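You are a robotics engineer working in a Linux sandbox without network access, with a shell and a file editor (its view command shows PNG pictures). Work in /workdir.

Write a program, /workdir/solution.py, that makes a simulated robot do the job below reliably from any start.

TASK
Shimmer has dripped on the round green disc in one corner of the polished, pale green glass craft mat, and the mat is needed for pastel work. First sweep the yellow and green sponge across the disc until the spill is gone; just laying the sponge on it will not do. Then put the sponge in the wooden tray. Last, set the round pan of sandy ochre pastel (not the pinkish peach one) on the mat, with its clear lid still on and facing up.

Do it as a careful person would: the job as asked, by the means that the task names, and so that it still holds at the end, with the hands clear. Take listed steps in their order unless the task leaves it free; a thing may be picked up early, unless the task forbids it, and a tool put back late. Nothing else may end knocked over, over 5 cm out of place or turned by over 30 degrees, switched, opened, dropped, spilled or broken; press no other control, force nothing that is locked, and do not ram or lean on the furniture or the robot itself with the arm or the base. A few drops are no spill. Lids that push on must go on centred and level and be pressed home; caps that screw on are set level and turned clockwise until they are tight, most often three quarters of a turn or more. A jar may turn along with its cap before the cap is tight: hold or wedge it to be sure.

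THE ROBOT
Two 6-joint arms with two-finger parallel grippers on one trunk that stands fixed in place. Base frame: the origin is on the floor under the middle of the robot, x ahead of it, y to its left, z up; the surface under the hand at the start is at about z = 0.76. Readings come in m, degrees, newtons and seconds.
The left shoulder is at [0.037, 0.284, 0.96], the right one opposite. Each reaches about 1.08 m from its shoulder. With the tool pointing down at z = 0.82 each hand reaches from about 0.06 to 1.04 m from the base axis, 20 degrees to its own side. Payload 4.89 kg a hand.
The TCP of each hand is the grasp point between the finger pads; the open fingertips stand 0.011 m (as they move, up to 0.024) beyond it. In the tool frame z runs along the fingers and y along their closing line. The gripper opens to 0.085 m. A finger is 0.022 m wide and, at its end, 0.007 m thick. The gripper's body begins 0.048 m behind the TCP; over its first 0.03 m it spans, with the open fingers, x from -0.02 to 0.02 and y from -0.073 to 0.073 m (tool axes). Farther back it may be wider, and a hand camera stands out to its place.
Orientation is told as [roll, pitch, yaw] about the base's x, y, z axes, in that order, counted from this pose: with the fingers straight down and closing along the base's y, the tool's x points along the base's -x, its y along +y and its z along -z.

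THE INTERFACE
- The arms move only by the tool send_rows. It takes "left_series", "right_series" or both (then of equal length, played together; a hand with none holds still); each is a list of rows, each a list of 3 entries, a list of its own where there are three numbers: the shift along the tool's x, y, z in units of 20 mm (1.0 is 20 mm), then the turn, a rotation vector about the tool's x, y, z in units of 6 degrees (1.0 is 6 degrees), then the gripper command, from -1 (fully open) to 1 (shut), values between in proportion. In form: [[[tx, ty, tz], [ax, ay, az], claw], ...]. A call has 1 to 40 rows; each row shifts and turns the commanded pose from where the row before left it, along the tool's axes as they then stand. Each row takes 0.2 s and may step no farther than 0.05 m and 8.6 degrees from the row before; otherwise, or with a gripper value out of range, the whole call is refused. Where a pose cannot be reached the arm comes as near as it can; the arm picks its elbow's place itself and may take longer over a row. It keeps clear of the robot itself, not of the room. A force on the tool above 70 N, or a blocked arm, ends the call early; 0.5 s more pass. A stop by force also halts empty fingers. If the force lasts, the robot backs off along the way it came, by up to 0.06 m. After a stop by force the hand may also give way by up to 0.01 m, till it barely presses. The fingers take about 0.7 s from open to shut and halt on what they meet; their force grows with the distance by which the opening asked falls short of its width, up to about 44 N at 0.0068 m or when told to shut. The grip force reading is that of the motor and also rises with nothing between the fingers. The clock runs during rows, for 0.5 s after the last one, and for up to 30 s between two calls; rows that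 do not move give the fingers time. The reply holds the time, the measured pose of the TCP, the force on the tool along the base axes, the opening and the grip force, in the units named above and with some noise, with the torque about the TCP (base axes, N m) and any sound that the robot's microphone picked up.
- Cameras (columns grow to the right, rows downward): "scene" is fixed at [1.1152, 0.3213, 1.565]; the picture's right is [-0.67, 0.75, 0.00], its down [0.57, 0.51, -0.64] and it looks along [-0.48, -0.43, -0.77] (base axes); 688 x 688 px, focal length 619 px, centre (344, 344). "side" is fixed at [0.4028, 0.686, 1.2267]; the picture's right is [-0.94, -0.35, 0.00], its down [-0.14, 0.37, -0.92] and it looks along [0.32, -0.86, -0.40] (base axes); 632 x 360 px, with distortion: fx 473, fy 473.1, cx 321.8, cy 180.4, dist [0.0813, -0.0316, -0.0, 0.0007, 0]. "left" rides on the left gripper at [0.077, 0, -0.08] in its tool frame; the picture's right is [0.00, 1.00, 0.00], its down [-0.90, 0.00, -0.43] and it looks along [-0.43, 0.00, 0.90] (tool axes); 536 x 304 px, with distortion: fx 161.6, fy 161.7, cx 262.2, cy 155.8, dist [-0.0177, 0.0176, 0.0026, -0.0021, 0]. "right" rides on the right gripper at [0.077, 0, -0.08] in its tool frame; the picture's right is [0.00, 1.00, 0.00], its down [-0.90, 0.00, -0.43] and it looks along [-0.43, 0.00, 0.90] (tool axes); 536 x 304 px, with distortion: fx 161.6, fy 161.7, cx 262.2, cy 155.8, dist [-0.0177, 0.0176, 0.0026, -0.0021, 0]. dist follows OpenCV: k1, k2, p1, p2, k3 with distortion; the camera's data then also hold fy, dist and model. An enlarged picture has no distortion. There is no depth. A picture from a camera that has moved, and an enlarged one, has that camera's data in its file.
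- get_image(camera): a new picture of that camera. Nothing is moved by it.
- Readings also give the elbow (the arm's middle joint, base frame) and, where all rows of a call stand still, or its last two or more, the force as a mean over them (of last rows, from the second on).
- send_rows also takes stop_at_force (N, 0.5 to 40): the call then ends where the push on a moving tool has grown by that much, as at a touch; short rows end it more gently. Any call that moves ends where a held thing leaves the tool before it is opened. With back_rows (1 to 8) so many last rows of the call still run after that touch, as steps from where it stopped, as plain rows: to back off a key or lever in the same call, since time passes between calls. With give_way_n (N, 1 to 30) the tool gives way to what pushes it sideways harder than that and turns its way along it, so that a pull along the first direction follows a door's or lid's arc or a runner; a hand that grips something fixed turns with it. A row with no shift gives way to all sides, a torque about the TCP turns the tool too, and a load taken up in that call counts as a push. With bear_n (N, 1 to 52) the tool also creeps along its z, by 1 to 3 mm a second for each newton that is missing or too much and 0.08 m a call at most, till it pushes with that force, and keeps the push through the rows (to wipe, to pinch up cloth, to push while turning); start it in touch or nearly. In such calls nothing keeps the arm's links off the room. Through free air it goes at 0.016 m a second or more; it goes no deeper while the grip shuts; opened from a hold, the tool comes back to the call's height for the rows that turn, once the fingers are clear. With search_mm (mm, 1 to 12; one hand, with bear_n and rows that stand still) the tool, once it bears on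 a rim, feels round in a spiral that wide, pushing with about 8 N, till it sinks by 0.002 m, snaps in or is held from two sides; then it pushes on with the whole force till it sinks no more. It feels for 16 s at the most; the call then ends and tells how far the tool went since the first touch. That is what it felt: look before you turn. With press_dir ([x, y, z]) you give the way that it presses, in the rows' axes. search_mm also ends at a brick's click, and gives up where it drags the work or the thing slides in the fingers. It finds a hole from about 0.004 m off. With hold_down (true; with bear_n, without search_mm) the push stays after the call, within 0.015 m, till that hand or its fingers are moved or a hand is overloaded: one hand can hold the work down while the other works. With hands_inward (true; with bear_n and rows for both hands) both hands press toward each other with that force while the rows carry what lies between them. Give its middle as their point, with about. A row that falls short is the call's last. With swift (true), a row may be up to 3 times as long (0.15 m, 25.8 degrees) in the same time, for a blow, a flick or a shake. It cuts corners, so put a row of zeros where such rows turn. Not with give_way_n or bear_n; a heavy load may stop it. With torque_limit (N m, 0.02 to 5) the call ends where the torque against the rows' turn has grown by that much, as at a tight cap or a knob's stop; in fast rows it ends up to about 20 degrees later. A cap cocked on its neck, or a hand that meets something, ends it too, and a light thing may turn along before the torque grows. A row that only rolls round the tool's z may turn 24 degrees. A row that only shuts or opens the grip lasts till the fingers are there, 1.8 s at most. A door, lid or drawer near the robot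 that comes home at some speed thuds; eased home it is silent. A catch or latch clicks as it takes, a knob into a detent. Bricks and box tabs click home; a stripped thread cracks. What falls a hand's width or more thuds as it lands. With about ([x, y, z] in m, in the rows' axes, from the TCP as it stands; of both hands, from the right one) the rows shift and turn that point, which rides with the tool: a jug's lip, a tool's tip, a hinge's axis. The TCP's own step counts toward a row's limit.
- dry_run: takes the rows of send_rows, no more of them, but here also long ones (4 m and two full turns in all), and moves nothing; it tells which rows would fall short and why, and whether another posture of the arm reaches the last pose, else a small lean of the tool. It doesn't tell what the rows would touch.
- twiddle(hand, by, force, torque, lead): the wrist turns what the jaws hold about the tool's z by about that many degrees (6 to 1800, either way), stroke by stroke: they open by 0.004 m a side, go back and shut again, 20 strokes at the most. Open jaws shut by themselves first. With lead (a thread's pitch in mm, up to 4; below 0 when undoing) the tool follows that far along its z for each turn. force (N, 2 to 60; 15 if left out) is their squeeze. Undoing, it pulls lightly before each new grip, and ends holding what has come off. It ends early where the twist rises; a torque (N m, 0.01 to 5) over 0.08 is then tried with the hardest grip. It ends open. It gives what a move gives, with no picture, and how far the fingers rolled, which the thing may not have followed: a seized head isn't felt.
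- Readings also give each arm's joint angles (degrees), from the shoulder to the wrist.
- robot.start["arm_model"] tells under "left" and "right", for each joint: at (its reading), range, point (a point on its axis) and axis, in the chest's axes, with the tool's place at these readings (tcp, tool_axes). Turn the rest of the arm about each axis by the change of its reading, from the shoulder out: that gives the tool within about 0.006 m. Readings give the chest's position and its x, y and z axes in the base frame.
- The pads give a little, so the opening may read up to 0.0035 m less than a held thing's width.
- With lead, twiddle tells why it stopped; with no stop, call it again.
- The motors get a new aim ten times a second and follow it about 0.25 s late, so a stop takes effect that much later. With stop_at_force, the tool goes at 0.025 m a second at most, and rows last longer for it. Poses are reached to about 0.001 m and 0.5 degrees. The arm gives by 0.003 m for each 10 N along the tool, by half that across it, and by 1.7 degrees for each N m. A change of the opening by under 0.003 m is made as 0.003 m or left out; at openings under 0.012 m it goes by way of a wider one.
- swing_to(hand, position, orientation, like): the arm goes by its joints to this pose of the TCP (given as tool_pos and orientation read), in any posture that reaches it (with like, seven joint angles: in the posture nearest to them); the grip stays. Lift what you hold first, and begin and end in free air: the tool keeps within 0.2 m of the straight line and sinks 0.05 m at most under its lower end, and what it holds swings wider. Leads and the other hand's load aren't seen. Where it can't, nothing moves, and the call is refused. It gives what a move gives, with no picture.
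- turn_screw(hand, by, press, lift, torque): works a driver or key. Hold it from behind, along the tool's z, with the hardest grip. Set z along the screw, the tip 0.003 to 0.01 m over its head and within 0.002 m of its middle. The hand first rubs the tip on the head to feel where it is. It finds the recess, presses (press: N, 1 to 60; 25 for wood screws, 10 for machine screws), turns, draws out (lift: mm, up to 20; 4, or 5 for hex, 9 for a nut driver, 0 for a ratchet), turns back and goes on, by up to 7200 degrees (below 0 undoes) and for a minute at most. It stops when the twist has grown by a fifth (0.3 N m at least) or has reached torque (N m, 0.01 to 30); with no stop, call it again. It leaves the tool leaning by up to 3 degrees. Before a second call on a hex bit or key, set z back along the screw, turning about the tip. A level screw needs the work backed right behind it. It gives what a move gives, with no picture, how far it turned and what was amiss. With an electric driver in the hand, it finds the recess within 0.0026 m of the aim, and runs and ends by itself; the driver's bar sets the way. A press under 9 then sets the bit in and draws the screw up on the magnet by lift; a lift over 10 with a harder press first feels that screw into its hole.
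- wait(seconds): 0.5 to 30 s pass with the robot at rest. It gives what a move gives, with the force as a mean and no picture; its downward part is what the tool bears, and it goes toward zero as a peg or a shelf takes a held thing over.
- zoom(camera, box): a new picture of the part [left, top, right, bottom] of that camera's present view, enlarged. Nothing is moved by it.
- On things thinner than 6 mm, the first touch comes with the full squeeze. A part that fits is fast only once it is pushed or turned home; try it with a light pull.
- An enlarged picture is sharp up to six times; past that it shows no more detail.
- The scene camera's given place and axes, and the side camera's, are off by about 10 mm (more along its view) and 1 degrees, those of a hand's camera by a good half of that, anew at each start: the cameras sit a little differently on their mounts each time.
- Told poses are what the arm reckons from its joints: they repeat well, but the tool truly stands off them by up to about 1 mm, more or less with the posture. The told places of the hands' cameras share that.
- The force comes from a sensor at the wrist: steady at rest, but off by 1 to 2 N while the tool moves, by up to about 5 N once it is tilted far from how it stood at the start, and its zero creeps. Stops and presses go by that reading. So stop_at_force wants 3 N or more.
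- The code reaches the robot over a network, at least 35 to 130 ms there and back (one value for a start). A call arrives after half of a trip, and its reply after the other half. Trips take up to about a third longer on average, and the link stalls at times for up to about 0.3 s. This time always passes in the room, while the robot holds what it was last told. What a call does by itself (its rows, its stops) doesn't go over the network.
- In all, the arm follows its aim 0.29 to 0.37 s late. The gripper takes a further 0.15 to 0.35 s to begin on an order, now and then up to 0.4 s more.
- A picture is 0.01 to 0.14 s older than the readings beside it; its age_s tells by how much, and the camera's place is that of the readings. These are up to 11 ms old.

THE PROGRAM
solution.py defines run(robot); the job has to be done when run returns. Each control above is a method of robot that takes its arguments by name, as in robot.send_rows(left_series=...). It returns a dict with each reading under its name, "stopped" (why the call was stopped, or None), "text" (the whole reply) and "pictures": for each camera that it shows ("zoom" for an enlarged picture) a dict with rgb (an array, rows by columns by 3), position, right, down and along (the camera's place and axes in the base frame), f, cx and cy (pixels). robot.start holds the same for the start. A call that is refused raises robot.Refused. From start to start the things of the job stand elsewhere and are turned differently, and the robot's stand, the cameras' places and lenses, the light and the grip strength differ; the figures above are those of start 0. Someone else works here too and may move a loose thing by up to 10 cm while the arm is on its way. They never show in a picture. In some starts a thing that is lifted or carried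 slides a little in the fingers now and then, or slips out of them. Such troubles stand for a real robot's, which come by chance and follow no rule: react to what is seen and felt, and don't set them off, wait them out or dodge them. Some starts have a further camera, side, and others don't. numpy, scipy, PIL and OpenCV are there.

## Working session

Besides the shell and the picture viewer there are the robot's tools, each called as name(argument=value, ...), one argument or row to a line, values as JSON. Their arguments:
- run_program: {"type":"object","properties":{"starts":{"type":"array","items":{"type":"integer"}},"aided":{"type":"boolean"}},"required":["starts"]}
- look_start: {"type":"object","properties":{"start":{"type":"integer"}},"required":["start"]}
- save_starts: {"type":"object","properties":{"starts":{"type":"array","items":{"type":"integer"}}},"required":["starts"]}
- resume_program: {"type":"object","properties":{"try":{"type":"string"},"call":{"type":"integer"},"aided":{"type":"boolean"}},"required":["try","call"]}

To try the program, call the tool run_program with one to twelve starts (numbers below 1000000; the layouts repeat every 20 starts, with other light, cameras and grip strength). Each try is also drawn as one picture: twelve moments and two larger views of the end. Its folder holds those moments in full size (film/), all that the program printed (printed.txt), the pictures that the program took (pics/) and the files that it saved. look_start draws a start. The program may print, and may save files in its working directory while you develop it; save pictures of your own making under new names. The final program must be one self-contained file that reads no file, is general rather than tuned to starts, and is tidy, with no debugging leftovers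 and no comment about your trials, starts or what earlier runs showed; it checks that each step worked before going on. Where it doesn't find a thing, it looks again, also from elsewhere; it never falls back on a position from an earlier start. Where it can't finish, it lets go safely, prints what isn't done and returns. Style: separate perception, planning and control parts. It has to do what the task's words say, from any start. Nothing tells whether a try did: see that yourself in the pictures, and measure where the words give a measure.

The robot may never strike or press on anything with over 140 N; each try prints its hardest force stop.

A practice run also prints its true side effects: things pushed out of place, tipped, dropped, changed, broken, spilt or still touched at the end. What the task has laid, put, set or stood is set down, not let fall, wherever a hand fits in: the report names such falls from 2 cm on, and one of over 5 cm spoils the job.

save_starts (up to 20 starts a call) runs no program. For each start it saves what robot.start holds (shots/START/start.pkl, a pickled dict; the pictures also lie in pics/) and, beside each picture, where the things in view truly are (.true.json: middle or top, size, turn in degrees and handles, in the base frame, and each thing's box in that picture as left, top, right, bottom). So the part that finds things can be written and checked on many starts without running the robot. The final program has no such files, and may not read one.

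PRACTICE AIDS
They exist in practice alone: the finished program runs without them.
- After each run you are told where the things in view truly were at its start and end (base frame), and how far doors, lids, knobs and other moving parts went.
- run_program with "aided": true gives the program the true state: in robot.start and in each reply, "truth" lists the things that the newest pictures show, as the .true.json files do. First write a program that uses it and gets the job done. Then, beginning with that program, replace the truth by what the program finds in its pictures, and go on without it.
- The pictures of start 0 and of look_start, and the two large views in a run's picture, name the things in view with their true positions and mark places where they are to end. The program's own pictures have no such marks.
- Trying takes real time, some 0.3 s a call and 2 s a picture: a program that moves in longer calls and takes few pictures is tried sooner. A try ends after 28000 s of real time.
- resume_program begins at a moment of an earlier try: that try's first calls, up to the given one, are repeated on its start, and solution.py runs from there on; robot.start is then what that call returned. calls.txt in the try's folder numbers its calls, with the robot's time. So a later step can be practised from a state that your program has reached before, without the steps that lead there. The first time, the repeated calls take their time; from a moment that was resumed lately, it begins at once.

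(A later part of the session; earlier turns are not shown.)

View /workdir/v/scene0.png

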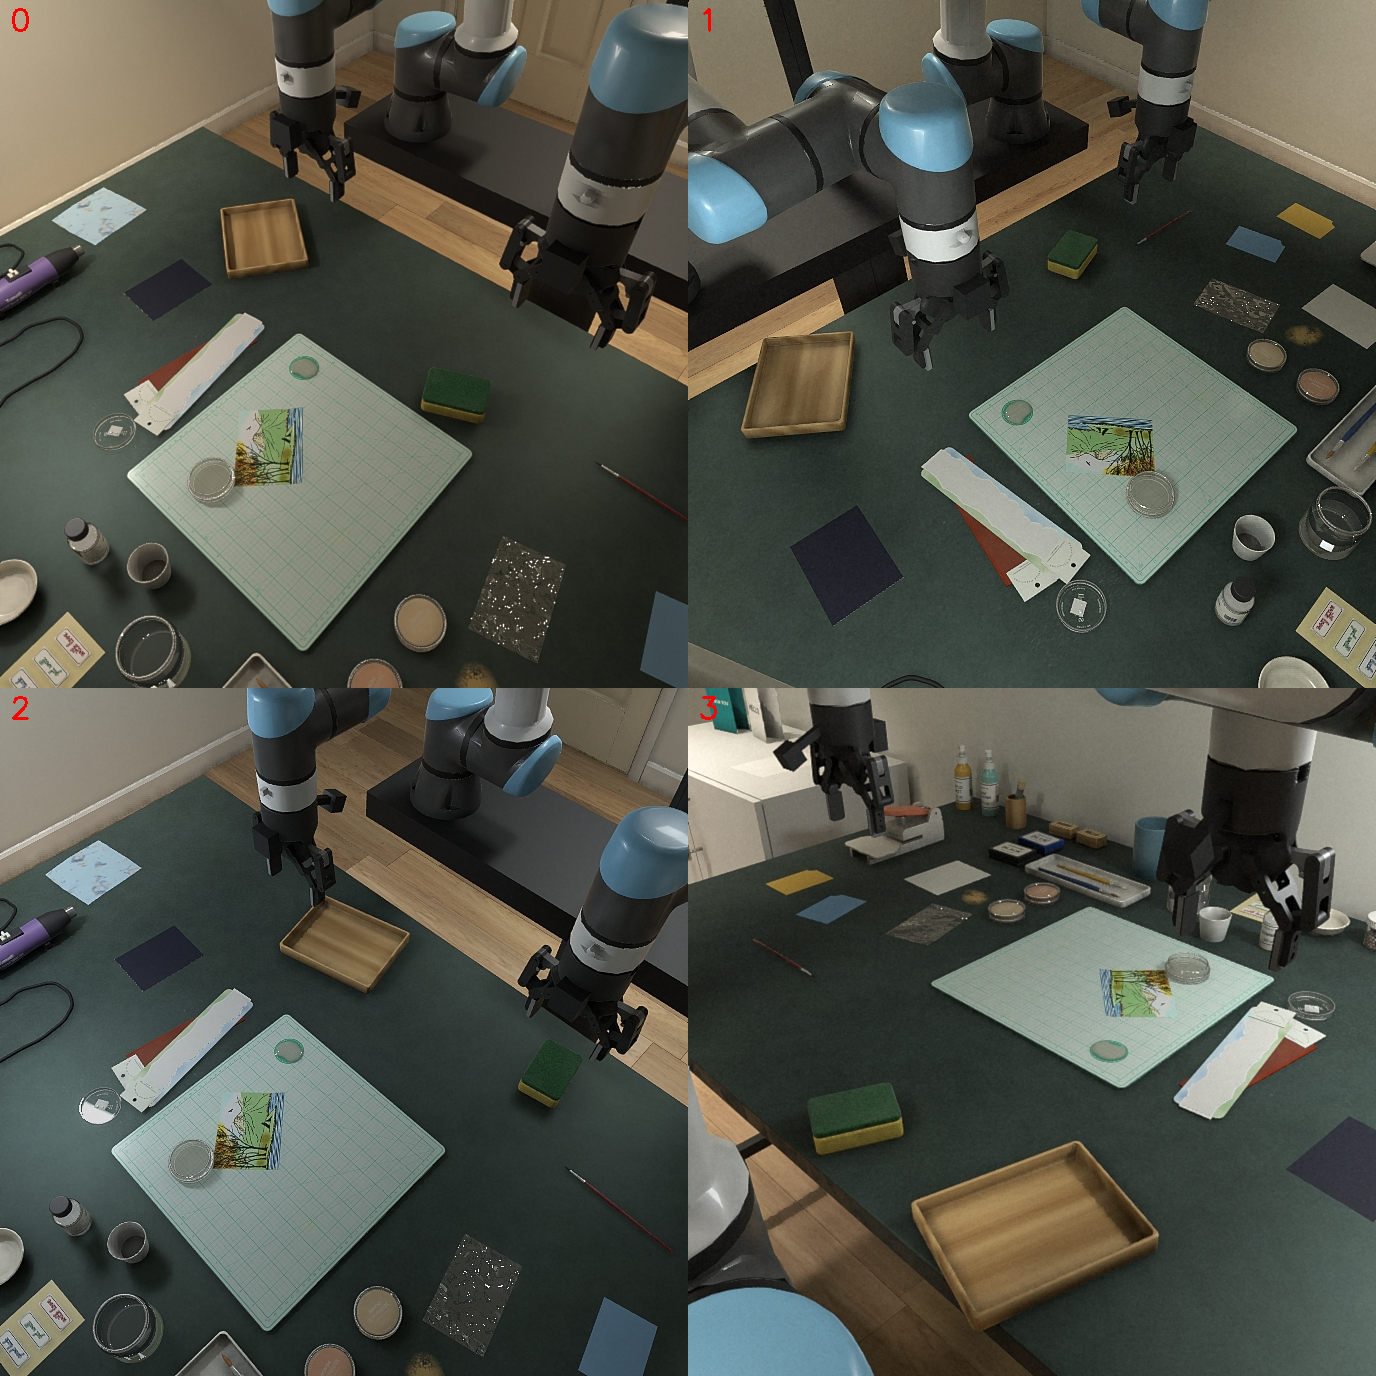

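View /workdir/v/scene1.png

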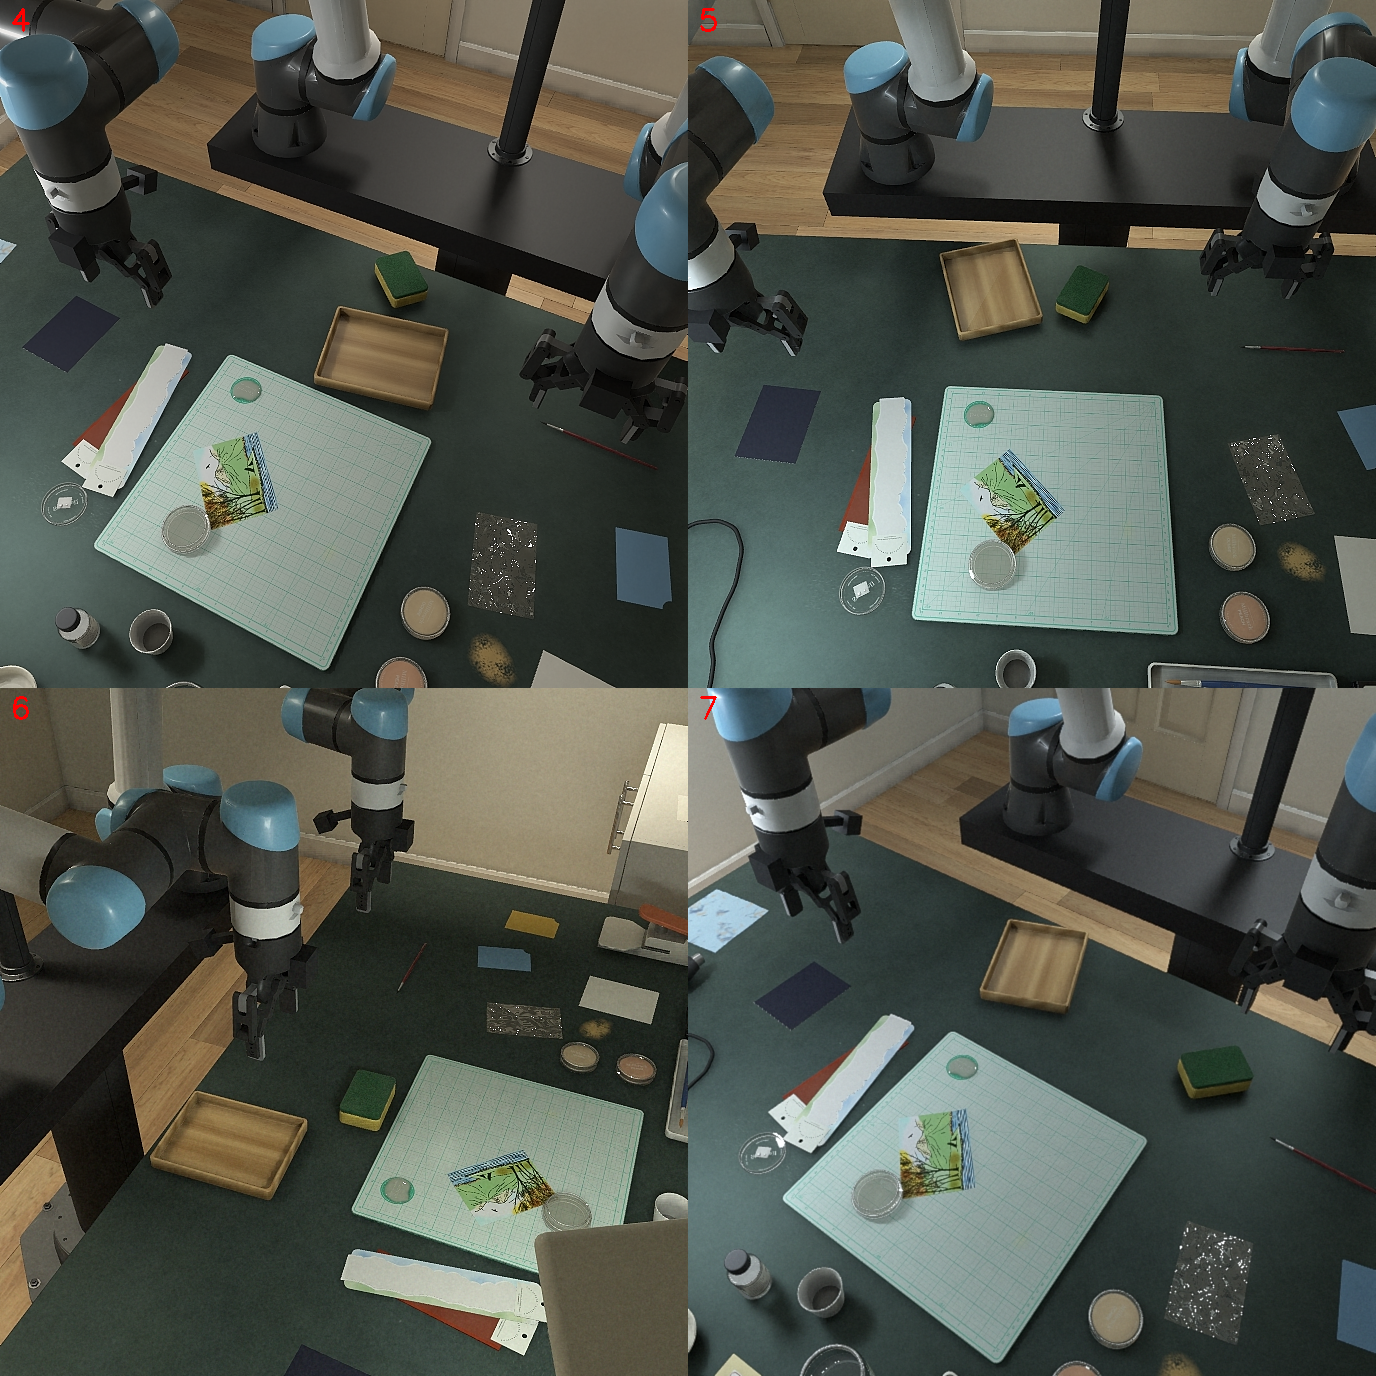

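View /workdir/v/scene2.png

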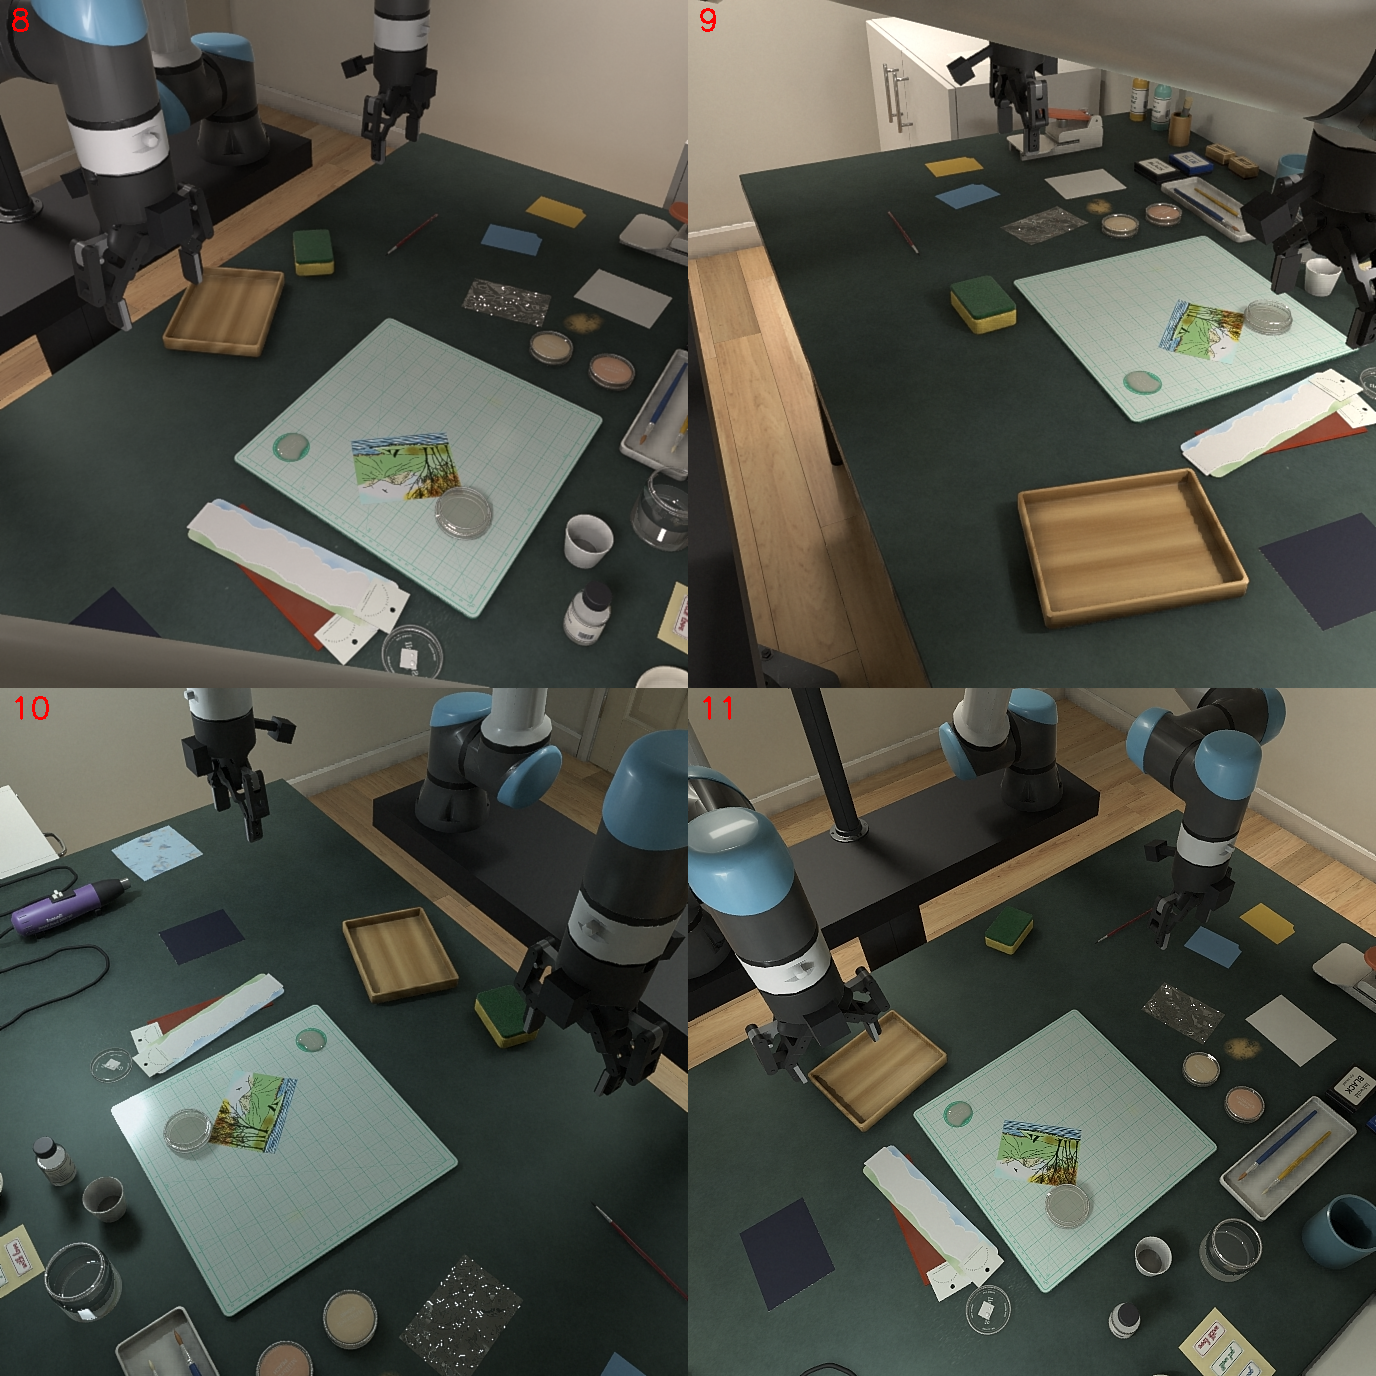

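View /workdir/v/scene3.png

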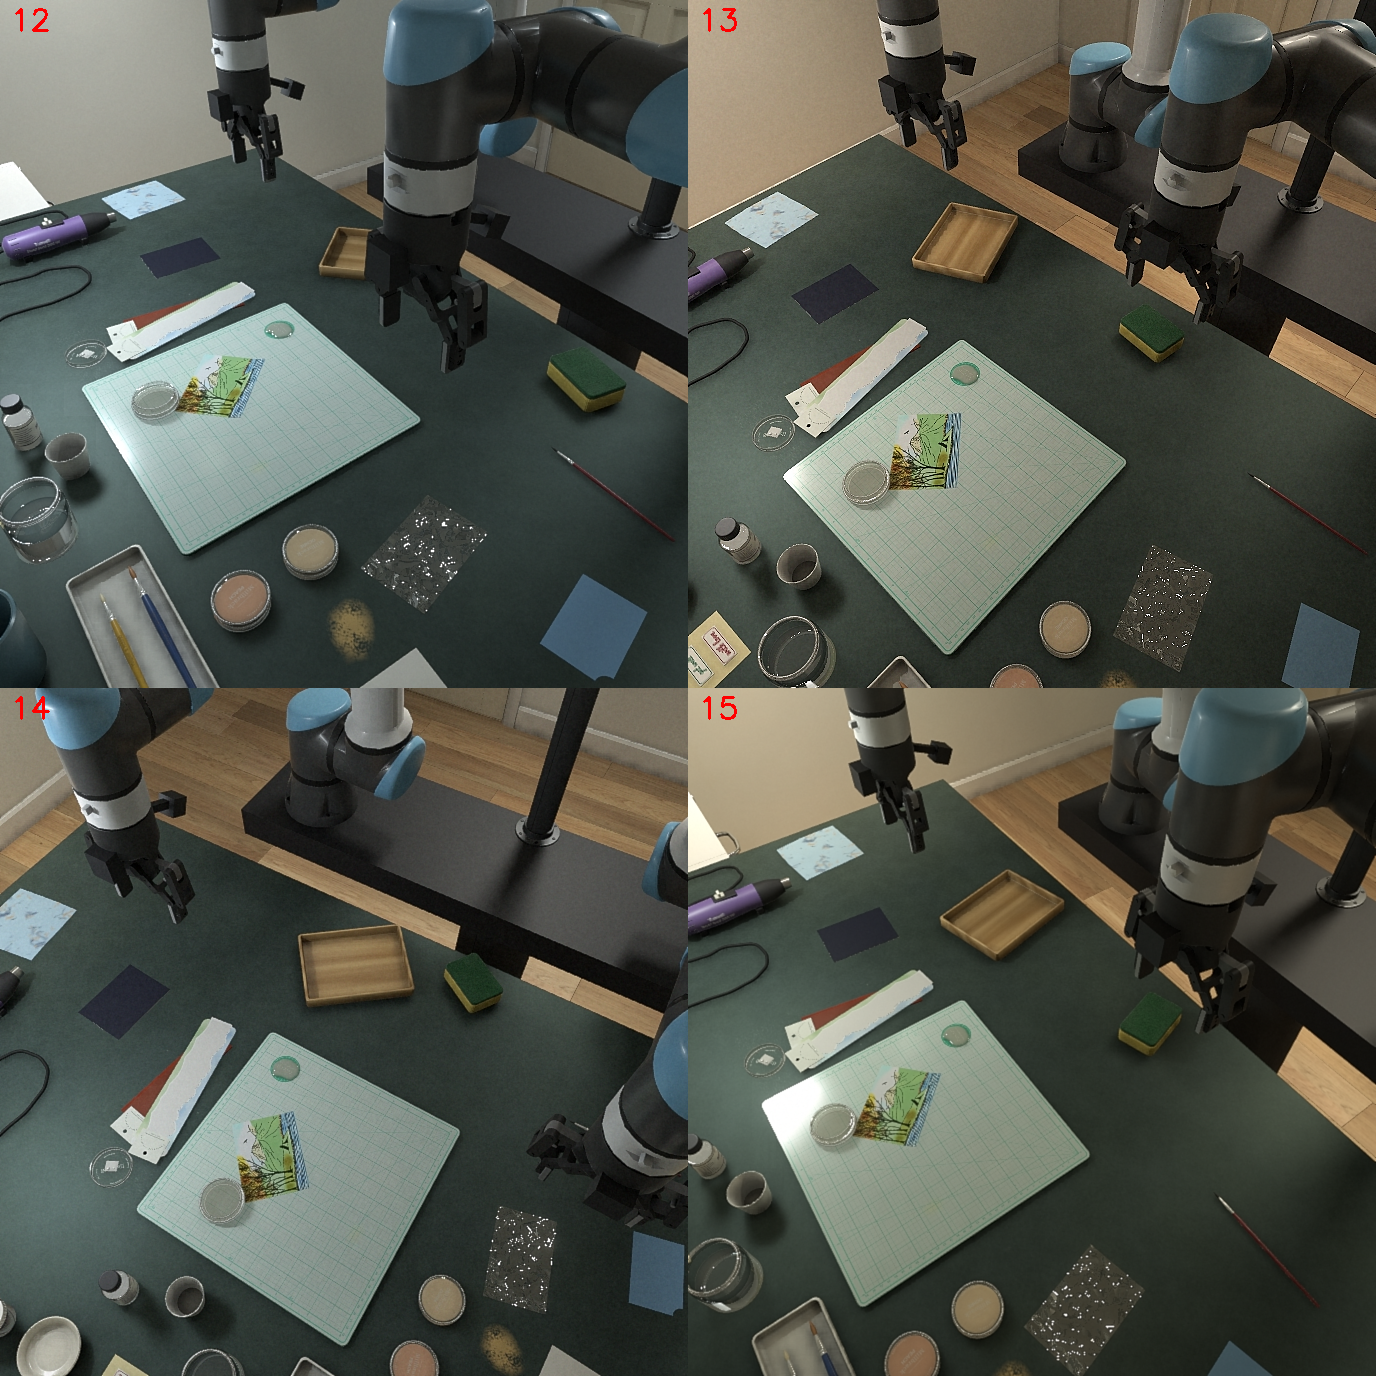

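View /workdir/v/scene4.png

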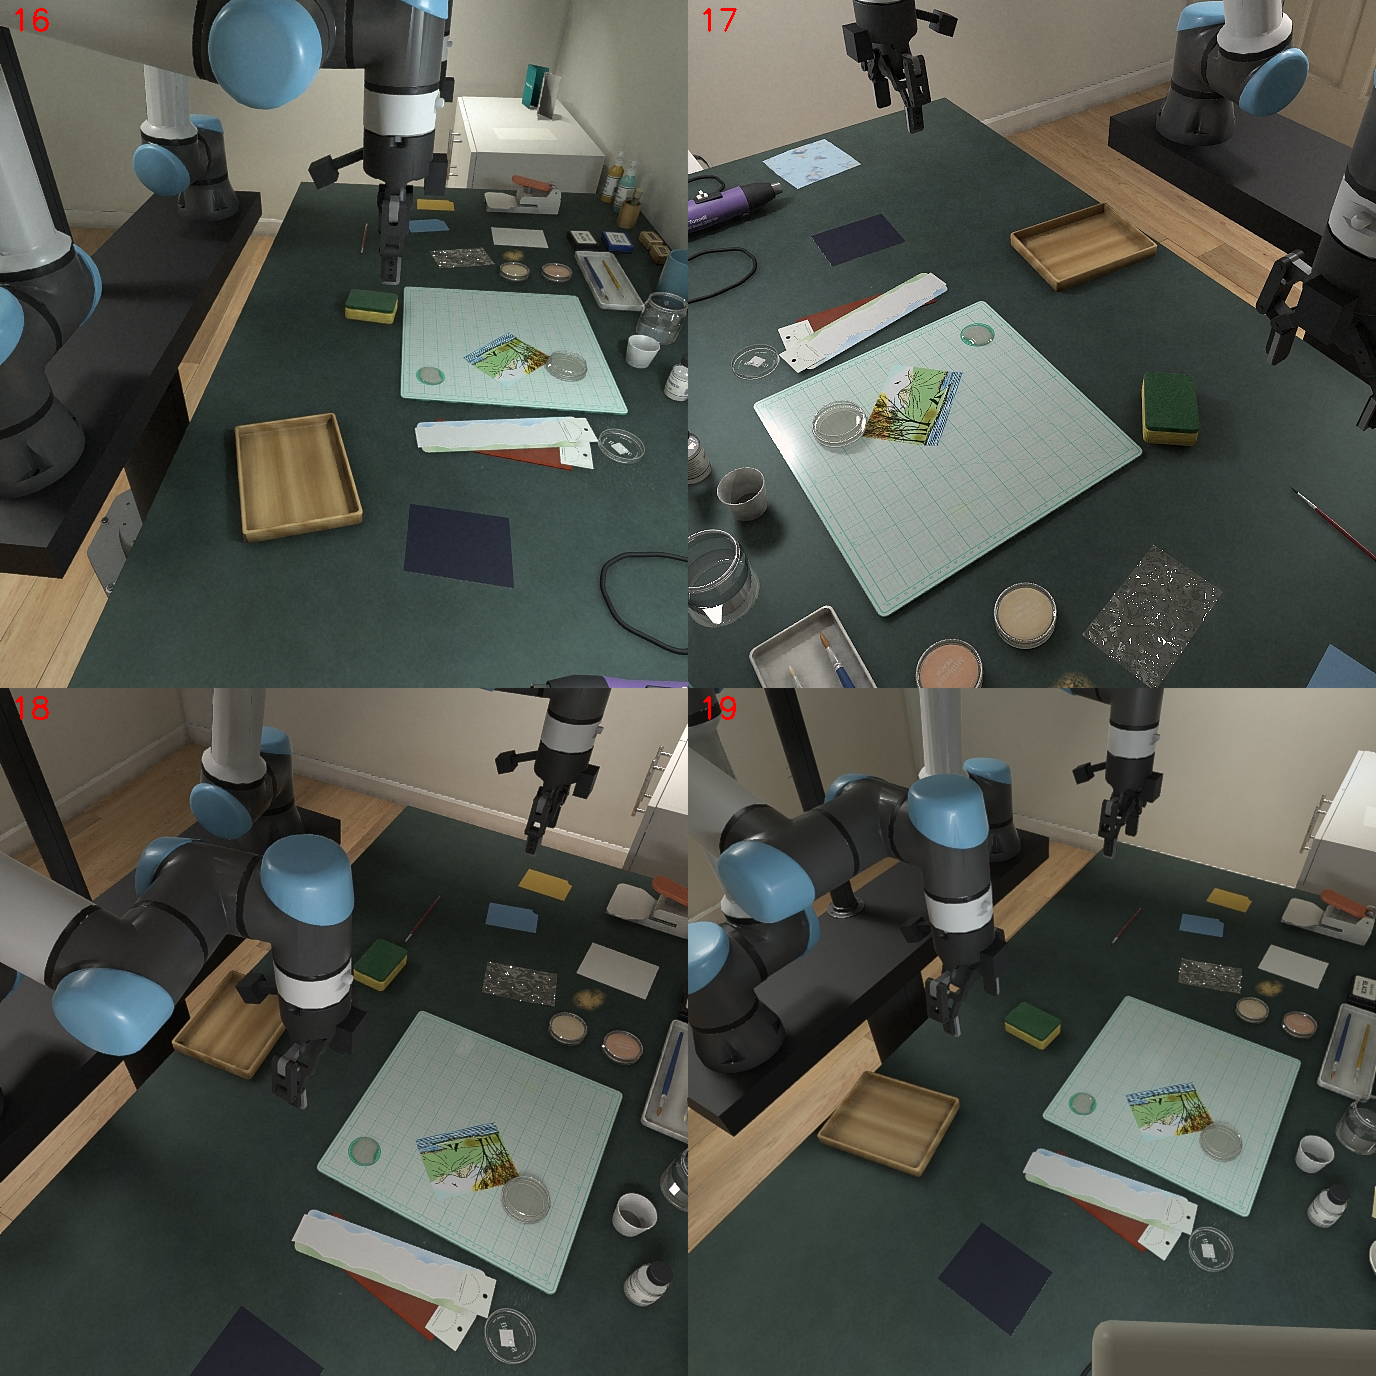

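```bash
cd /workdir; cat > mont2.py <<'E'
import pickle,json,numpy as np,cv2
S=[pickle.load(open(f'shots/{i}/start.pkl','rb')) for i in range(20)]
ims=[]
for i in range(0,8):
    ims.append(np.hstack([S[i]['pictures'][c]['rgb'] for c in('right','left')]))
cv2.imwrite('v/hands.png',np.vstack(ims[:4])[...,::-1])
allt={}
for i,s in enumerate(S):
    th={}
    for c in s['pictures']:
        for t in json.load(open(f'shots/{i}/pics/000_{c}.true.json'))['things']:
            if 'centre' in t or t['name'] not in th: th[t['name']]=t
    m=np.array(th['glass craft mat']['centre']);m[2]=0
    for n,t in th.items():
        if 'centre' in t: allt.setdefault(n,[]).append((np.round(np.array(t['centre'])-m,3).tolist(),t.get('size'),t.get('yaw'),t.get('foot_top_z')))
    c=np.array(th['sponge']['corners'])
    print(i,np.round(np.array(th['sponge']['centre'])-m,3),np.linalg.norm(np.diff(c[:,:2],axis=0),axis=1).round(3),np.degrees(np.arctan2(*(c[1]-c[0])[1::-1])).round(), th.get('wooden drying tray'))
for n,v in allt.items():
    if n not in('sponge','wooden drying tray'): print(n,set(map(str,v)))
E
python3 mont2.py
```

```text
0 [-0.237  0.102  0.776] [0.09  0.06  0.089] 114.0 {'name': 'wooden drying tray', 'centre': [0.536, -0.431, 0.771], 'size': [0.19, 0.15, 0.022], 'yaw': -127.0, 'tilt': 0, 'foot_top_z': [0.76, 0.782], 'box': [385, 158, 484, 200]}
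1 [-0.332  0.198  0.776] [0.09  0.059 0.089] 110.0 {'name': 'wooden drying tray', 'centre': [0.39, -0.319, 0.771], 'size': [0.19, 0.15, 0.022], 'yaw': -36.0, 'tilt': 0, 'foot_top_z': [0.76, 0.782], 'box': [395, 180, 473, 212]}
2 [-0.388  0.211  0.776] [0.06  0.089 0.06 ] 100.0 {'name': 'wooden drying tray', 'centre': [0.483, -0.299, 0.771], 'size': [0.19, 0.15, 0.022], 'yaw': 103.0, 'tilt': 0, 'foot_top_z': [0.76, 0.782], 'box': [362, 198, 419, 226]}
3 [-0.434 -0.004  0.776] [0.089 0.06  0.089] 153.0 {'name': 'wooden drying tray', 'centre': [0.383, -0.285, 0.771], 'size': [0.19, 0.15, 0.022], 'yaw': 162.0, 'tilt': 0, 'foot_top_z': [0.76, 0.782], 'box': [323, 168, 383, 190]}
4 [-0.44   0.013  0.776] [0.06 0.09 0.06] 136.0 {'name': 'wooden drying tray', 'top': [0.461, -0.033, 0.765], 'size': [0.176, 0.136], 'yaw': -79.0}
5 [-0.37   0.045  0.776] [0.089 0.06  0.089] 155.0 {'name': 'wooden drying tray', 'top': [0.359, -0.206, 0.765], 'size': [0.176, 0.136], 'yaw': 18.0}
6 [-0.228  0.027  0.776] [0.09  0.06  0.089] 93.0 {'name': 'wooden drying tray', 'centre': [0.453, -0.213, 0.771], 'size': [0.19, 0.15, 0.022], 'yaw': -177.0, 'tilt': 0, 'foot_top_z': [0.76, 0.782], 'box': [214, 240, 361, 330]}
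7 [-0.332  0.205  0.776] [0.09 0.06 0.09] 135.0 {'name': 'wooden drying tray', 'centre': [0.414, -0.182, 0.771], 'size': [0.19, 0.15, 0.022], 'yaw': -159.0, 'tilt': 0, 'foot_top_z': [0.76, 0.782], 'box': [189, 239, 340, 315]}
8 [-0.377  0.233  0.776] [0.09  0.059 0.089] 134.0 {'name': 'wooden drying tray', 'centre': [0.398, 0.05, 0.771], 'size': [0.19, 0.15, 0.022], 'yaw': 120.0, 'tilt': 0, 'foot_top_z': [0.76, 0.782], 'box': [189, 231, 319, 293]}
9 [-0.249  0.12   0.776] [0.089 0.06  0.09 ] 91.0 {'name': 'wooden drying tray', 'centre': [0.51, -0.362, 0.771], 'size': [0.19, 0.15, 0.022], 'yaw': -14.0, 'tilt': 0, 'foot_top_z': [0.76, 0.782], 'box': [265, 129, 334, 163]}
10 [-0.402  0.026  0.776] [0.06 0.09 0.06] 165.0 {'name': 'wooden drying tray', 'centre': [0.386, -0.173, 0.771], 'size': [0.19, 0.15, 0.022], 'yaw': 70.0, 'tilt': 0, 'foot_top_z': [0.76, 0.782], 'box': [335, 185, 429, 229]}
11 [-0.408  0.196  0.776] [0.09 0.06 0.09] 114.0 {'name': 'wooden drying tray', 'centre': [0.504, -0.26, 0.771], 'size': [0.19, 0.15, 0.022], 'yaw': 100.0, 'tilt': 0, 'foot_top_z': [0.76, 0.782], 'box': [282, 242, 427, 323]}
12 [-0.41   0.263  0.776] [0.06  0.089 0.06 ] 168.0 {'name': 'wooden drying tray', 'centre': [0.348, -0.277, 0.771], 'size': [0.19, 0.15, 0.022], 'yaw': 131.0, 'tilt': 0, 'foot_top_z': [0.76, 0.782], 'box': [385, 175, 456, 210]}
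13 [-0.398  0.06   0.776] [0.06 0.09 0.06] 171.0 {'name': 'wooden drying tray', 'centre': [0.433, -0.436, 0.771], 'size': [0.19, 0.15, 0.022], 'yaw': 24.0, 'tilt': 0, 'foot_top_z': [0.76, 0.782], 'box': [179, 232, 311, 312]}
14 [-0.436  0.076  0.776] [0.061 0.09  0.061] 147.0 {'name': 'wooden drying tray', 'top': [0.372, -0.158, 0.765], 'size': [0.176, 0.136], 'yaw': -52.0}
15 [-0.395  0.052  0.776] [0.06 0.09 0.06] 108.0 {'name': 'wooden drying tray', 'centre': [0.442, -0.348, 0.771], 'size': [0.19, 0.15, 0.022], 'yaw': 14.0, 'tilt': 0, 'foot_top_z': [0.76, 0.782], 'box': [268, 249, 426, 358]}
16 [-0.241  0.074  0.776] [0.09  0.059 0.09 ] 173.0 {'name': 'wooden drying tray', 'centre': [0.42, -0.387, 0.771], 'size': [0.19, 0.15, 0.022], 'yaw': -72.0, 'tilt': 0, 'foot_top_z': [0.76, 0.782], 'box': [296, 144, 359, 177]}
17 [-0.243  0.15   0.776] [0.06  0.089 0.06 ] 139.0 {'name': 'wooden drying tray', 'centre': [0.458, -0.275, 0.771], 'size': [0.19, 0.15, 0.022], 'yaw': 174.0, 'tilt': 0, 'foot_top_z': [0.76, 0.782], 'box': [221, 260, 361, 352]}
18 [-0.287  0.233  0.776] [0.06  0.089 0.059] 177.0 {'name': 'wooden drying tray', 'centre': [0.306, -0.041, 0.771], 'size': [0.19, 0.15, 0.022], 'yaw': -85.0, 'tilt': 0, 'foot_top_z': [0.76, 0.782], 'box': [360, 164, 450, 207]}
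19 [-0.297 -0.007  0.776] [0.089 0.059 0.089] 174.0 {'name': 'wooden drying tray', 'centre': [0.398, -0.401, 0.771], 'size': [0.19, 0.15, 0.022], 'yaw': 11.0, 'tilt': 0, 'foot_top_z': [0.76, 0.782], 'box': [246, 263, 416, 362]}
ochre pastel pan {'([0.061, 0.26, 0.767], [0.061, 0.061, 0.013], -4.0, [0.76, 0.773])'}
glass craft mat {'([0.0, 0.0, 0.762], [0.356, 0.356, 0.005], -90.0, [0.76, 0.765])'}
red rubber stamp strip {'([-0.013, -0.261, 0.762], [0.058, 0.225, 0.003], -99.0, [0.76, 0.763])'}
cloud stencil pack {'([-0.018, -0.241, 0.764], [0.062, 0.262, 0.002], -81.0, [0.762, 0.765])'}
empty cellophane sleeve {'([-0.048, 0.332, 0.76], None, None, None)'}
fine red paintbrush {'([-0.28, 0.403, 0.762], [0.178, 0.005, 0.005], -90.0, [0.759, 0.766])'}
navy card {'([-0.1, -0.437, 0.76], [0.128, 0.098, 0.0], -4.0, [0.76, 0.76])'}
ochre pastel lid {'([0.061, 0.26, 0.772], [0.063, 0.061, 0.01], -4.0, [0.767, 0.777])'}
landscape card {'([0.008, -0.055, 0.767], [0.128, 0.098, 0.003], -136.0, [0.765, 0.768])'}
blue card offcut {'([-0.125, 0.503, 0.76], [0.1, 0.07, 0.0], 14.0, [0.76, 0.76])'}
clear shimmer pot {'([0.102, -0.075, 0.775], [0.066, 0.066, 0.019], -90.0, [0.765, 0.784])'}
small glaze swatch {'([0.143, -0.253, 0.763], [0.018, 0.016, 0.002], -62.0, [0.762, 0.764])', '([0.144, -0.253, 0.763], [0.018, 0.016, 0.002], -62.0, [0.762, 0.764])'}
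clear pot lid {'([0.145, -0.25, 0.765], [0.062, 0.061, 0.01], 136.0, [0.76, 0.77])'}
peach pastel lid {'([0.152, 0.266, 0.772], [0.063, 0.061, 0.01], 13.0, [0.767, 0.777])'}
peach pastel pan {'([0.152, 0.266, 0.767], [0.061, 0.061, 0.013], 13.0, [0.76, 0.773])'}
blank card {'([0.1, 0.458, 0.76], [0.128, 0.098, 0.0], -2.0, [0.76, 0.76])'}
yellow card offcut {'([-0.1, 0.643, 0.76], [0.1, 0.07, 0.0], 0.0, [0.76, 0.76])'}
heat tool switch {'([0.082, -0.617, 0.819], None, None, None)'}
purple heat tool {'([0.062, -0.617, 0.788], [0.215, 0.05, 0.055], 180.0, [0.76, 0.815])', '([0.062, -0.617, 0.788], [0.215, 0.05, 0.055], -180.0, [0.76, 0.815])'}
blue paintbrush {'([0.233, 0.253, 0.769], [0.195, 0.01, 0.01], -90.0, [0.762, 0.775])'}
```

View /workdir/v/hands.png

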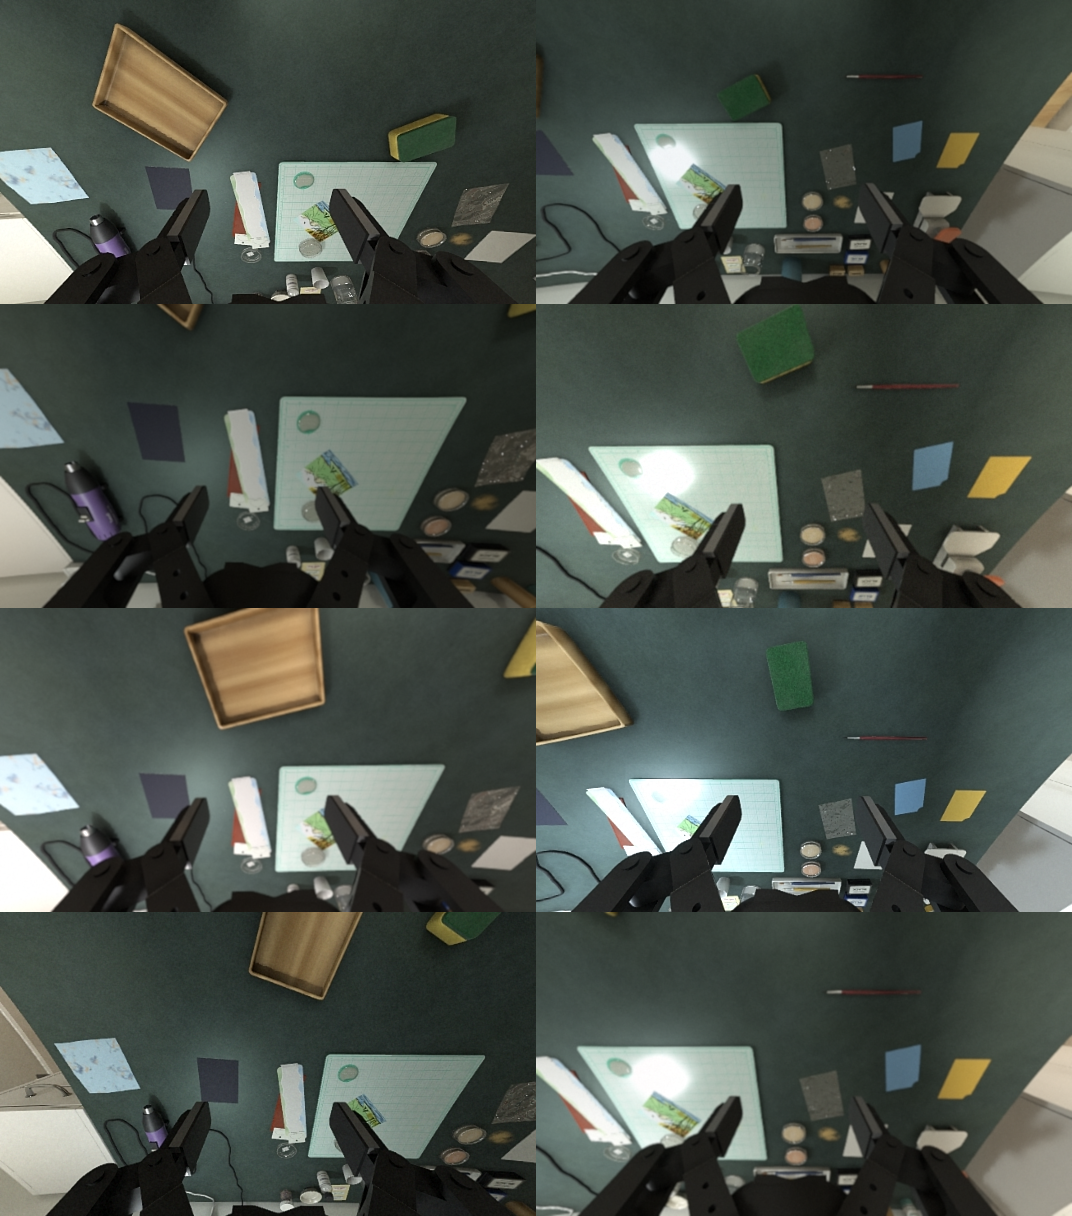

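```bash
cd /workdir; cat > solution.py <<'E'
import numpy as np, pickle, time
from scipy.spatial.transform import Rotation as Rot
R0=np.diag([-1.,1,-1])
def down(yaw): return Rot.from_euler('z',yaw,degrees=True).as_matrix()@R0
class Arm:
    def __init__(s,robot,side):
        s.r=robot;s.side=side;s.last=robot.start;s.g=0.085
    def pose(s):
        return np.array(s.last[s.side+'_tool_pos']),Rot.from_euler('xyz',s.last[s.side+'_orientation'],degrees=True).as_matrix()@R0
    def rows(s,wps,step=0.04,turn=8):
        p,R=s.pose();out=[]
        for q,Q in wps:
            q=np.array(q,float);rv=Rot.from_matrix(R.T@Q).as_rotvec()
            n=max(1,int(np.ceil(max(np.linalg.norm(q-p)/step,np.degrees(np.linalg.norm(rv))/turn))))
            d=(q-p)/n
            for i in range(n):
                out.append([(R.T@d/0.02).tolist(),(np.degrees(rv/n)/6).tolist(),1-2*s.g/0.085])
                R=R@Rot.from_rotvec(rv/n).as_matrix()
            p=q
        return out
    def send(s,rows,tag='',**k):
        t=time.time()
        r=s.r.send_rows(**{s.side+'_series':rows},**k);s.last=r
        d=s.side
        print(tag,len(rows),'t',r['t'],r[d+'_tool_pos'],r[d+'_orientation'],'F',r[d+'_ft_force'],'M',r[d+'_moment'],'op',r[d+'_opening'],r[d+'_finger_force'],r['stopped'],list(r.get('pictures',{})),round(time.time()-t,1))
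        return r
    def go(s,p,R,tag='',step=0.04,**k): return s.send(s.rows([(p,R)],step),tag,**k)
    def grip(s,g,n=4,tag='grip'):
        s.g=g;return s.send([[[0,0,0],[0,0,0],1-2*g/0.085]]*n,tag)
def truth(r,name):
    return [t for t in r['truth'] if t['name']==name]
def zoom_at(robot,cam,P,half):
    c=robot.start['pictures'][cam];d=np.array(P)-c['position']
    u=c['cx']+c['f']*d@c['right']/(d@c['along']);v=c['cy']+c['f']*d@c['down']/(d@c['along'])
    return robot.zoom(camera=cam,box=[int(u-half),int(v-half),int(u+half),int(v+half)])
def run(robot):
    s=robot.start
    print(type(s['truth']))
    sp=truth(s,'sponge')[0];mat=truth(s,'glass craft mat')[0];pan=truth(s,'ochre pastel pan')[0];tray=truth(s,'wooden drying tray')[0]
    disc=np.array(mat['centre'])+[-0.128,-0.128,0.003]
    z=zoom_at(robot,'scene',disc,57);print(z['text'],{k:(v if k!='rgb' else v.shape) for k,v in z['pictures']['zoom'].items()})
    zoom_at(robot,'scene',pan['centre'],57)
    zoom_at(robot,'side',pan['centre'],40)
    L=Arm(robot,'left');A=Arm(robot,'right')
    r=L.go([0.55,0.45,1.05],down(0),'park');print(r['text'])
    A.last=r
    A.go(disc+[0,0,0.12],down(0),'over disc');robot.get_image(camera='right')
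    c=np.array(sp['corners']);e=c[1]-c[0]
    if np.linalg.norm(e[:2])<0.075:e=c[2]-c[1]
    yaw=(np.degrees(np.arctan2(e[1],e[0]))+90)%180-90
    P=np.array(sp['centre'])
    A.go([P[0],P[1],0.90],down(yaw),'over sponge');robot.get_image(camera='right')
    A.go([P[0],P[1],0.795],down(yaw),'down',step=0.02);robot.get_image(camera='right')
    for g in (0.062,0.057,0.052,0.047): A.grip(g)
    robot.get_image(camera='right');zoom_at(robot,'scene',P,70)
    A.go([P[0],P[1],0.88],down(yaw),'lift',step=0.02);r=robot.get_image(camera='right');print(truth(r,'sponge'))
    A.go([disc[0],disc[1],0.88],down(-45),'carry');robot.get_image(camera='right')
    A.go([disc[0],disc[1],0.815],down(-45),'lower',step=0.02)
    for i in range(9):
        A.go([disc[0],disc[1],0.806-i*0.002],down(-45),'touch',step=0.02)
        if A.last['right_ft_force'][2]>6:break
    zoom_at(robot,'scene',disc,70);r=robot.get_image(camera='right');print(truth(r,'sponge'))
    p,R=A.pose();d=np.array([1,-1,0])/2**.5
    for k in range(2):
        A.send(A.rows([(p+d*0.04,R),(p-d*0.04,R),(p,R)],step=0.01),'wipe')
        print(A.last['text'])
        A.go(p+[-0.1,0,0.1],R,'up');r=zoom_at(robot,'scene',disc,57);robot.get_image(camera='right')
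        A.go(p+[0,0,0.03],R,'back');A.go(p,R,'down',step=0.01)
    A.go(p+[0,0,0.1],R,'up')
    T=np.array(tray.get('top',tray.get('centre')));ty=(tray['yaw']+90)%180-90
    A.go([T[0],T[1],0.9],down(ty),'over tray');robot.get_image(camera='right')
    A.go([T[0],T[1],0.82],down(ty),'lower',step=0.02)
    A.go([T[0],T[1],0.79],down(ty),'touch',step=0.004,stop_at_force=3)
    A.grip(0.085);A.go([T[0],T[1],0.95],down(ty),'up',step=0.02);r=robot.get_image(camera='right');print(truth(r,'sponge'))
    L.last=r;P=np.array(pan['centre'])
    L.go([P[0],P[1],0.9],down(0),'over pan');robot.get_image(camera='left')
    L.go([P[0],P[1],0.81],down(0),'over pan',step=0.02);robot.get_image(camera='left')
    L.grip(0.075)
    L.go([P[0],P[1],0.765],down(0),'touch',step=0.004,stop_at_force=4);robot.get_image(camera='left')
    zoom_at(robot,'side',pan['centre'],45)
    p,R=L.pose();L.go(p+[0,0,0.006],R,'up')
    for g in (0.066,0.062,0.058,0.054):L.grip(g)
    zoom_at(robot,'side',pan['centre'],45)
    L.go(p+[0,0,0.05],R,'up',step=0.01);r=robot.get_image(camera='left');print(truth(r,'ochre pastel pan'),truth(r,'ochre pastel lid'))
    zoom_at(robot,'side',P+[0,0,0.04],45)
    G=np.array(mat['centre'])+[-0.02,0.09,0]
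    L.go([G[0],G[1],p[2]+0.05],R,'carry',step=0.02)
    L.go([G[0],G[1],p[2]],R,'touch',step=0.004,stop_at_force=4)
    L.grip(0.085);L.go([G[0],G[1],0.95],R,'up',step=0.02);robot.get_image(camera='left')
E
```

```text
(no output)
```

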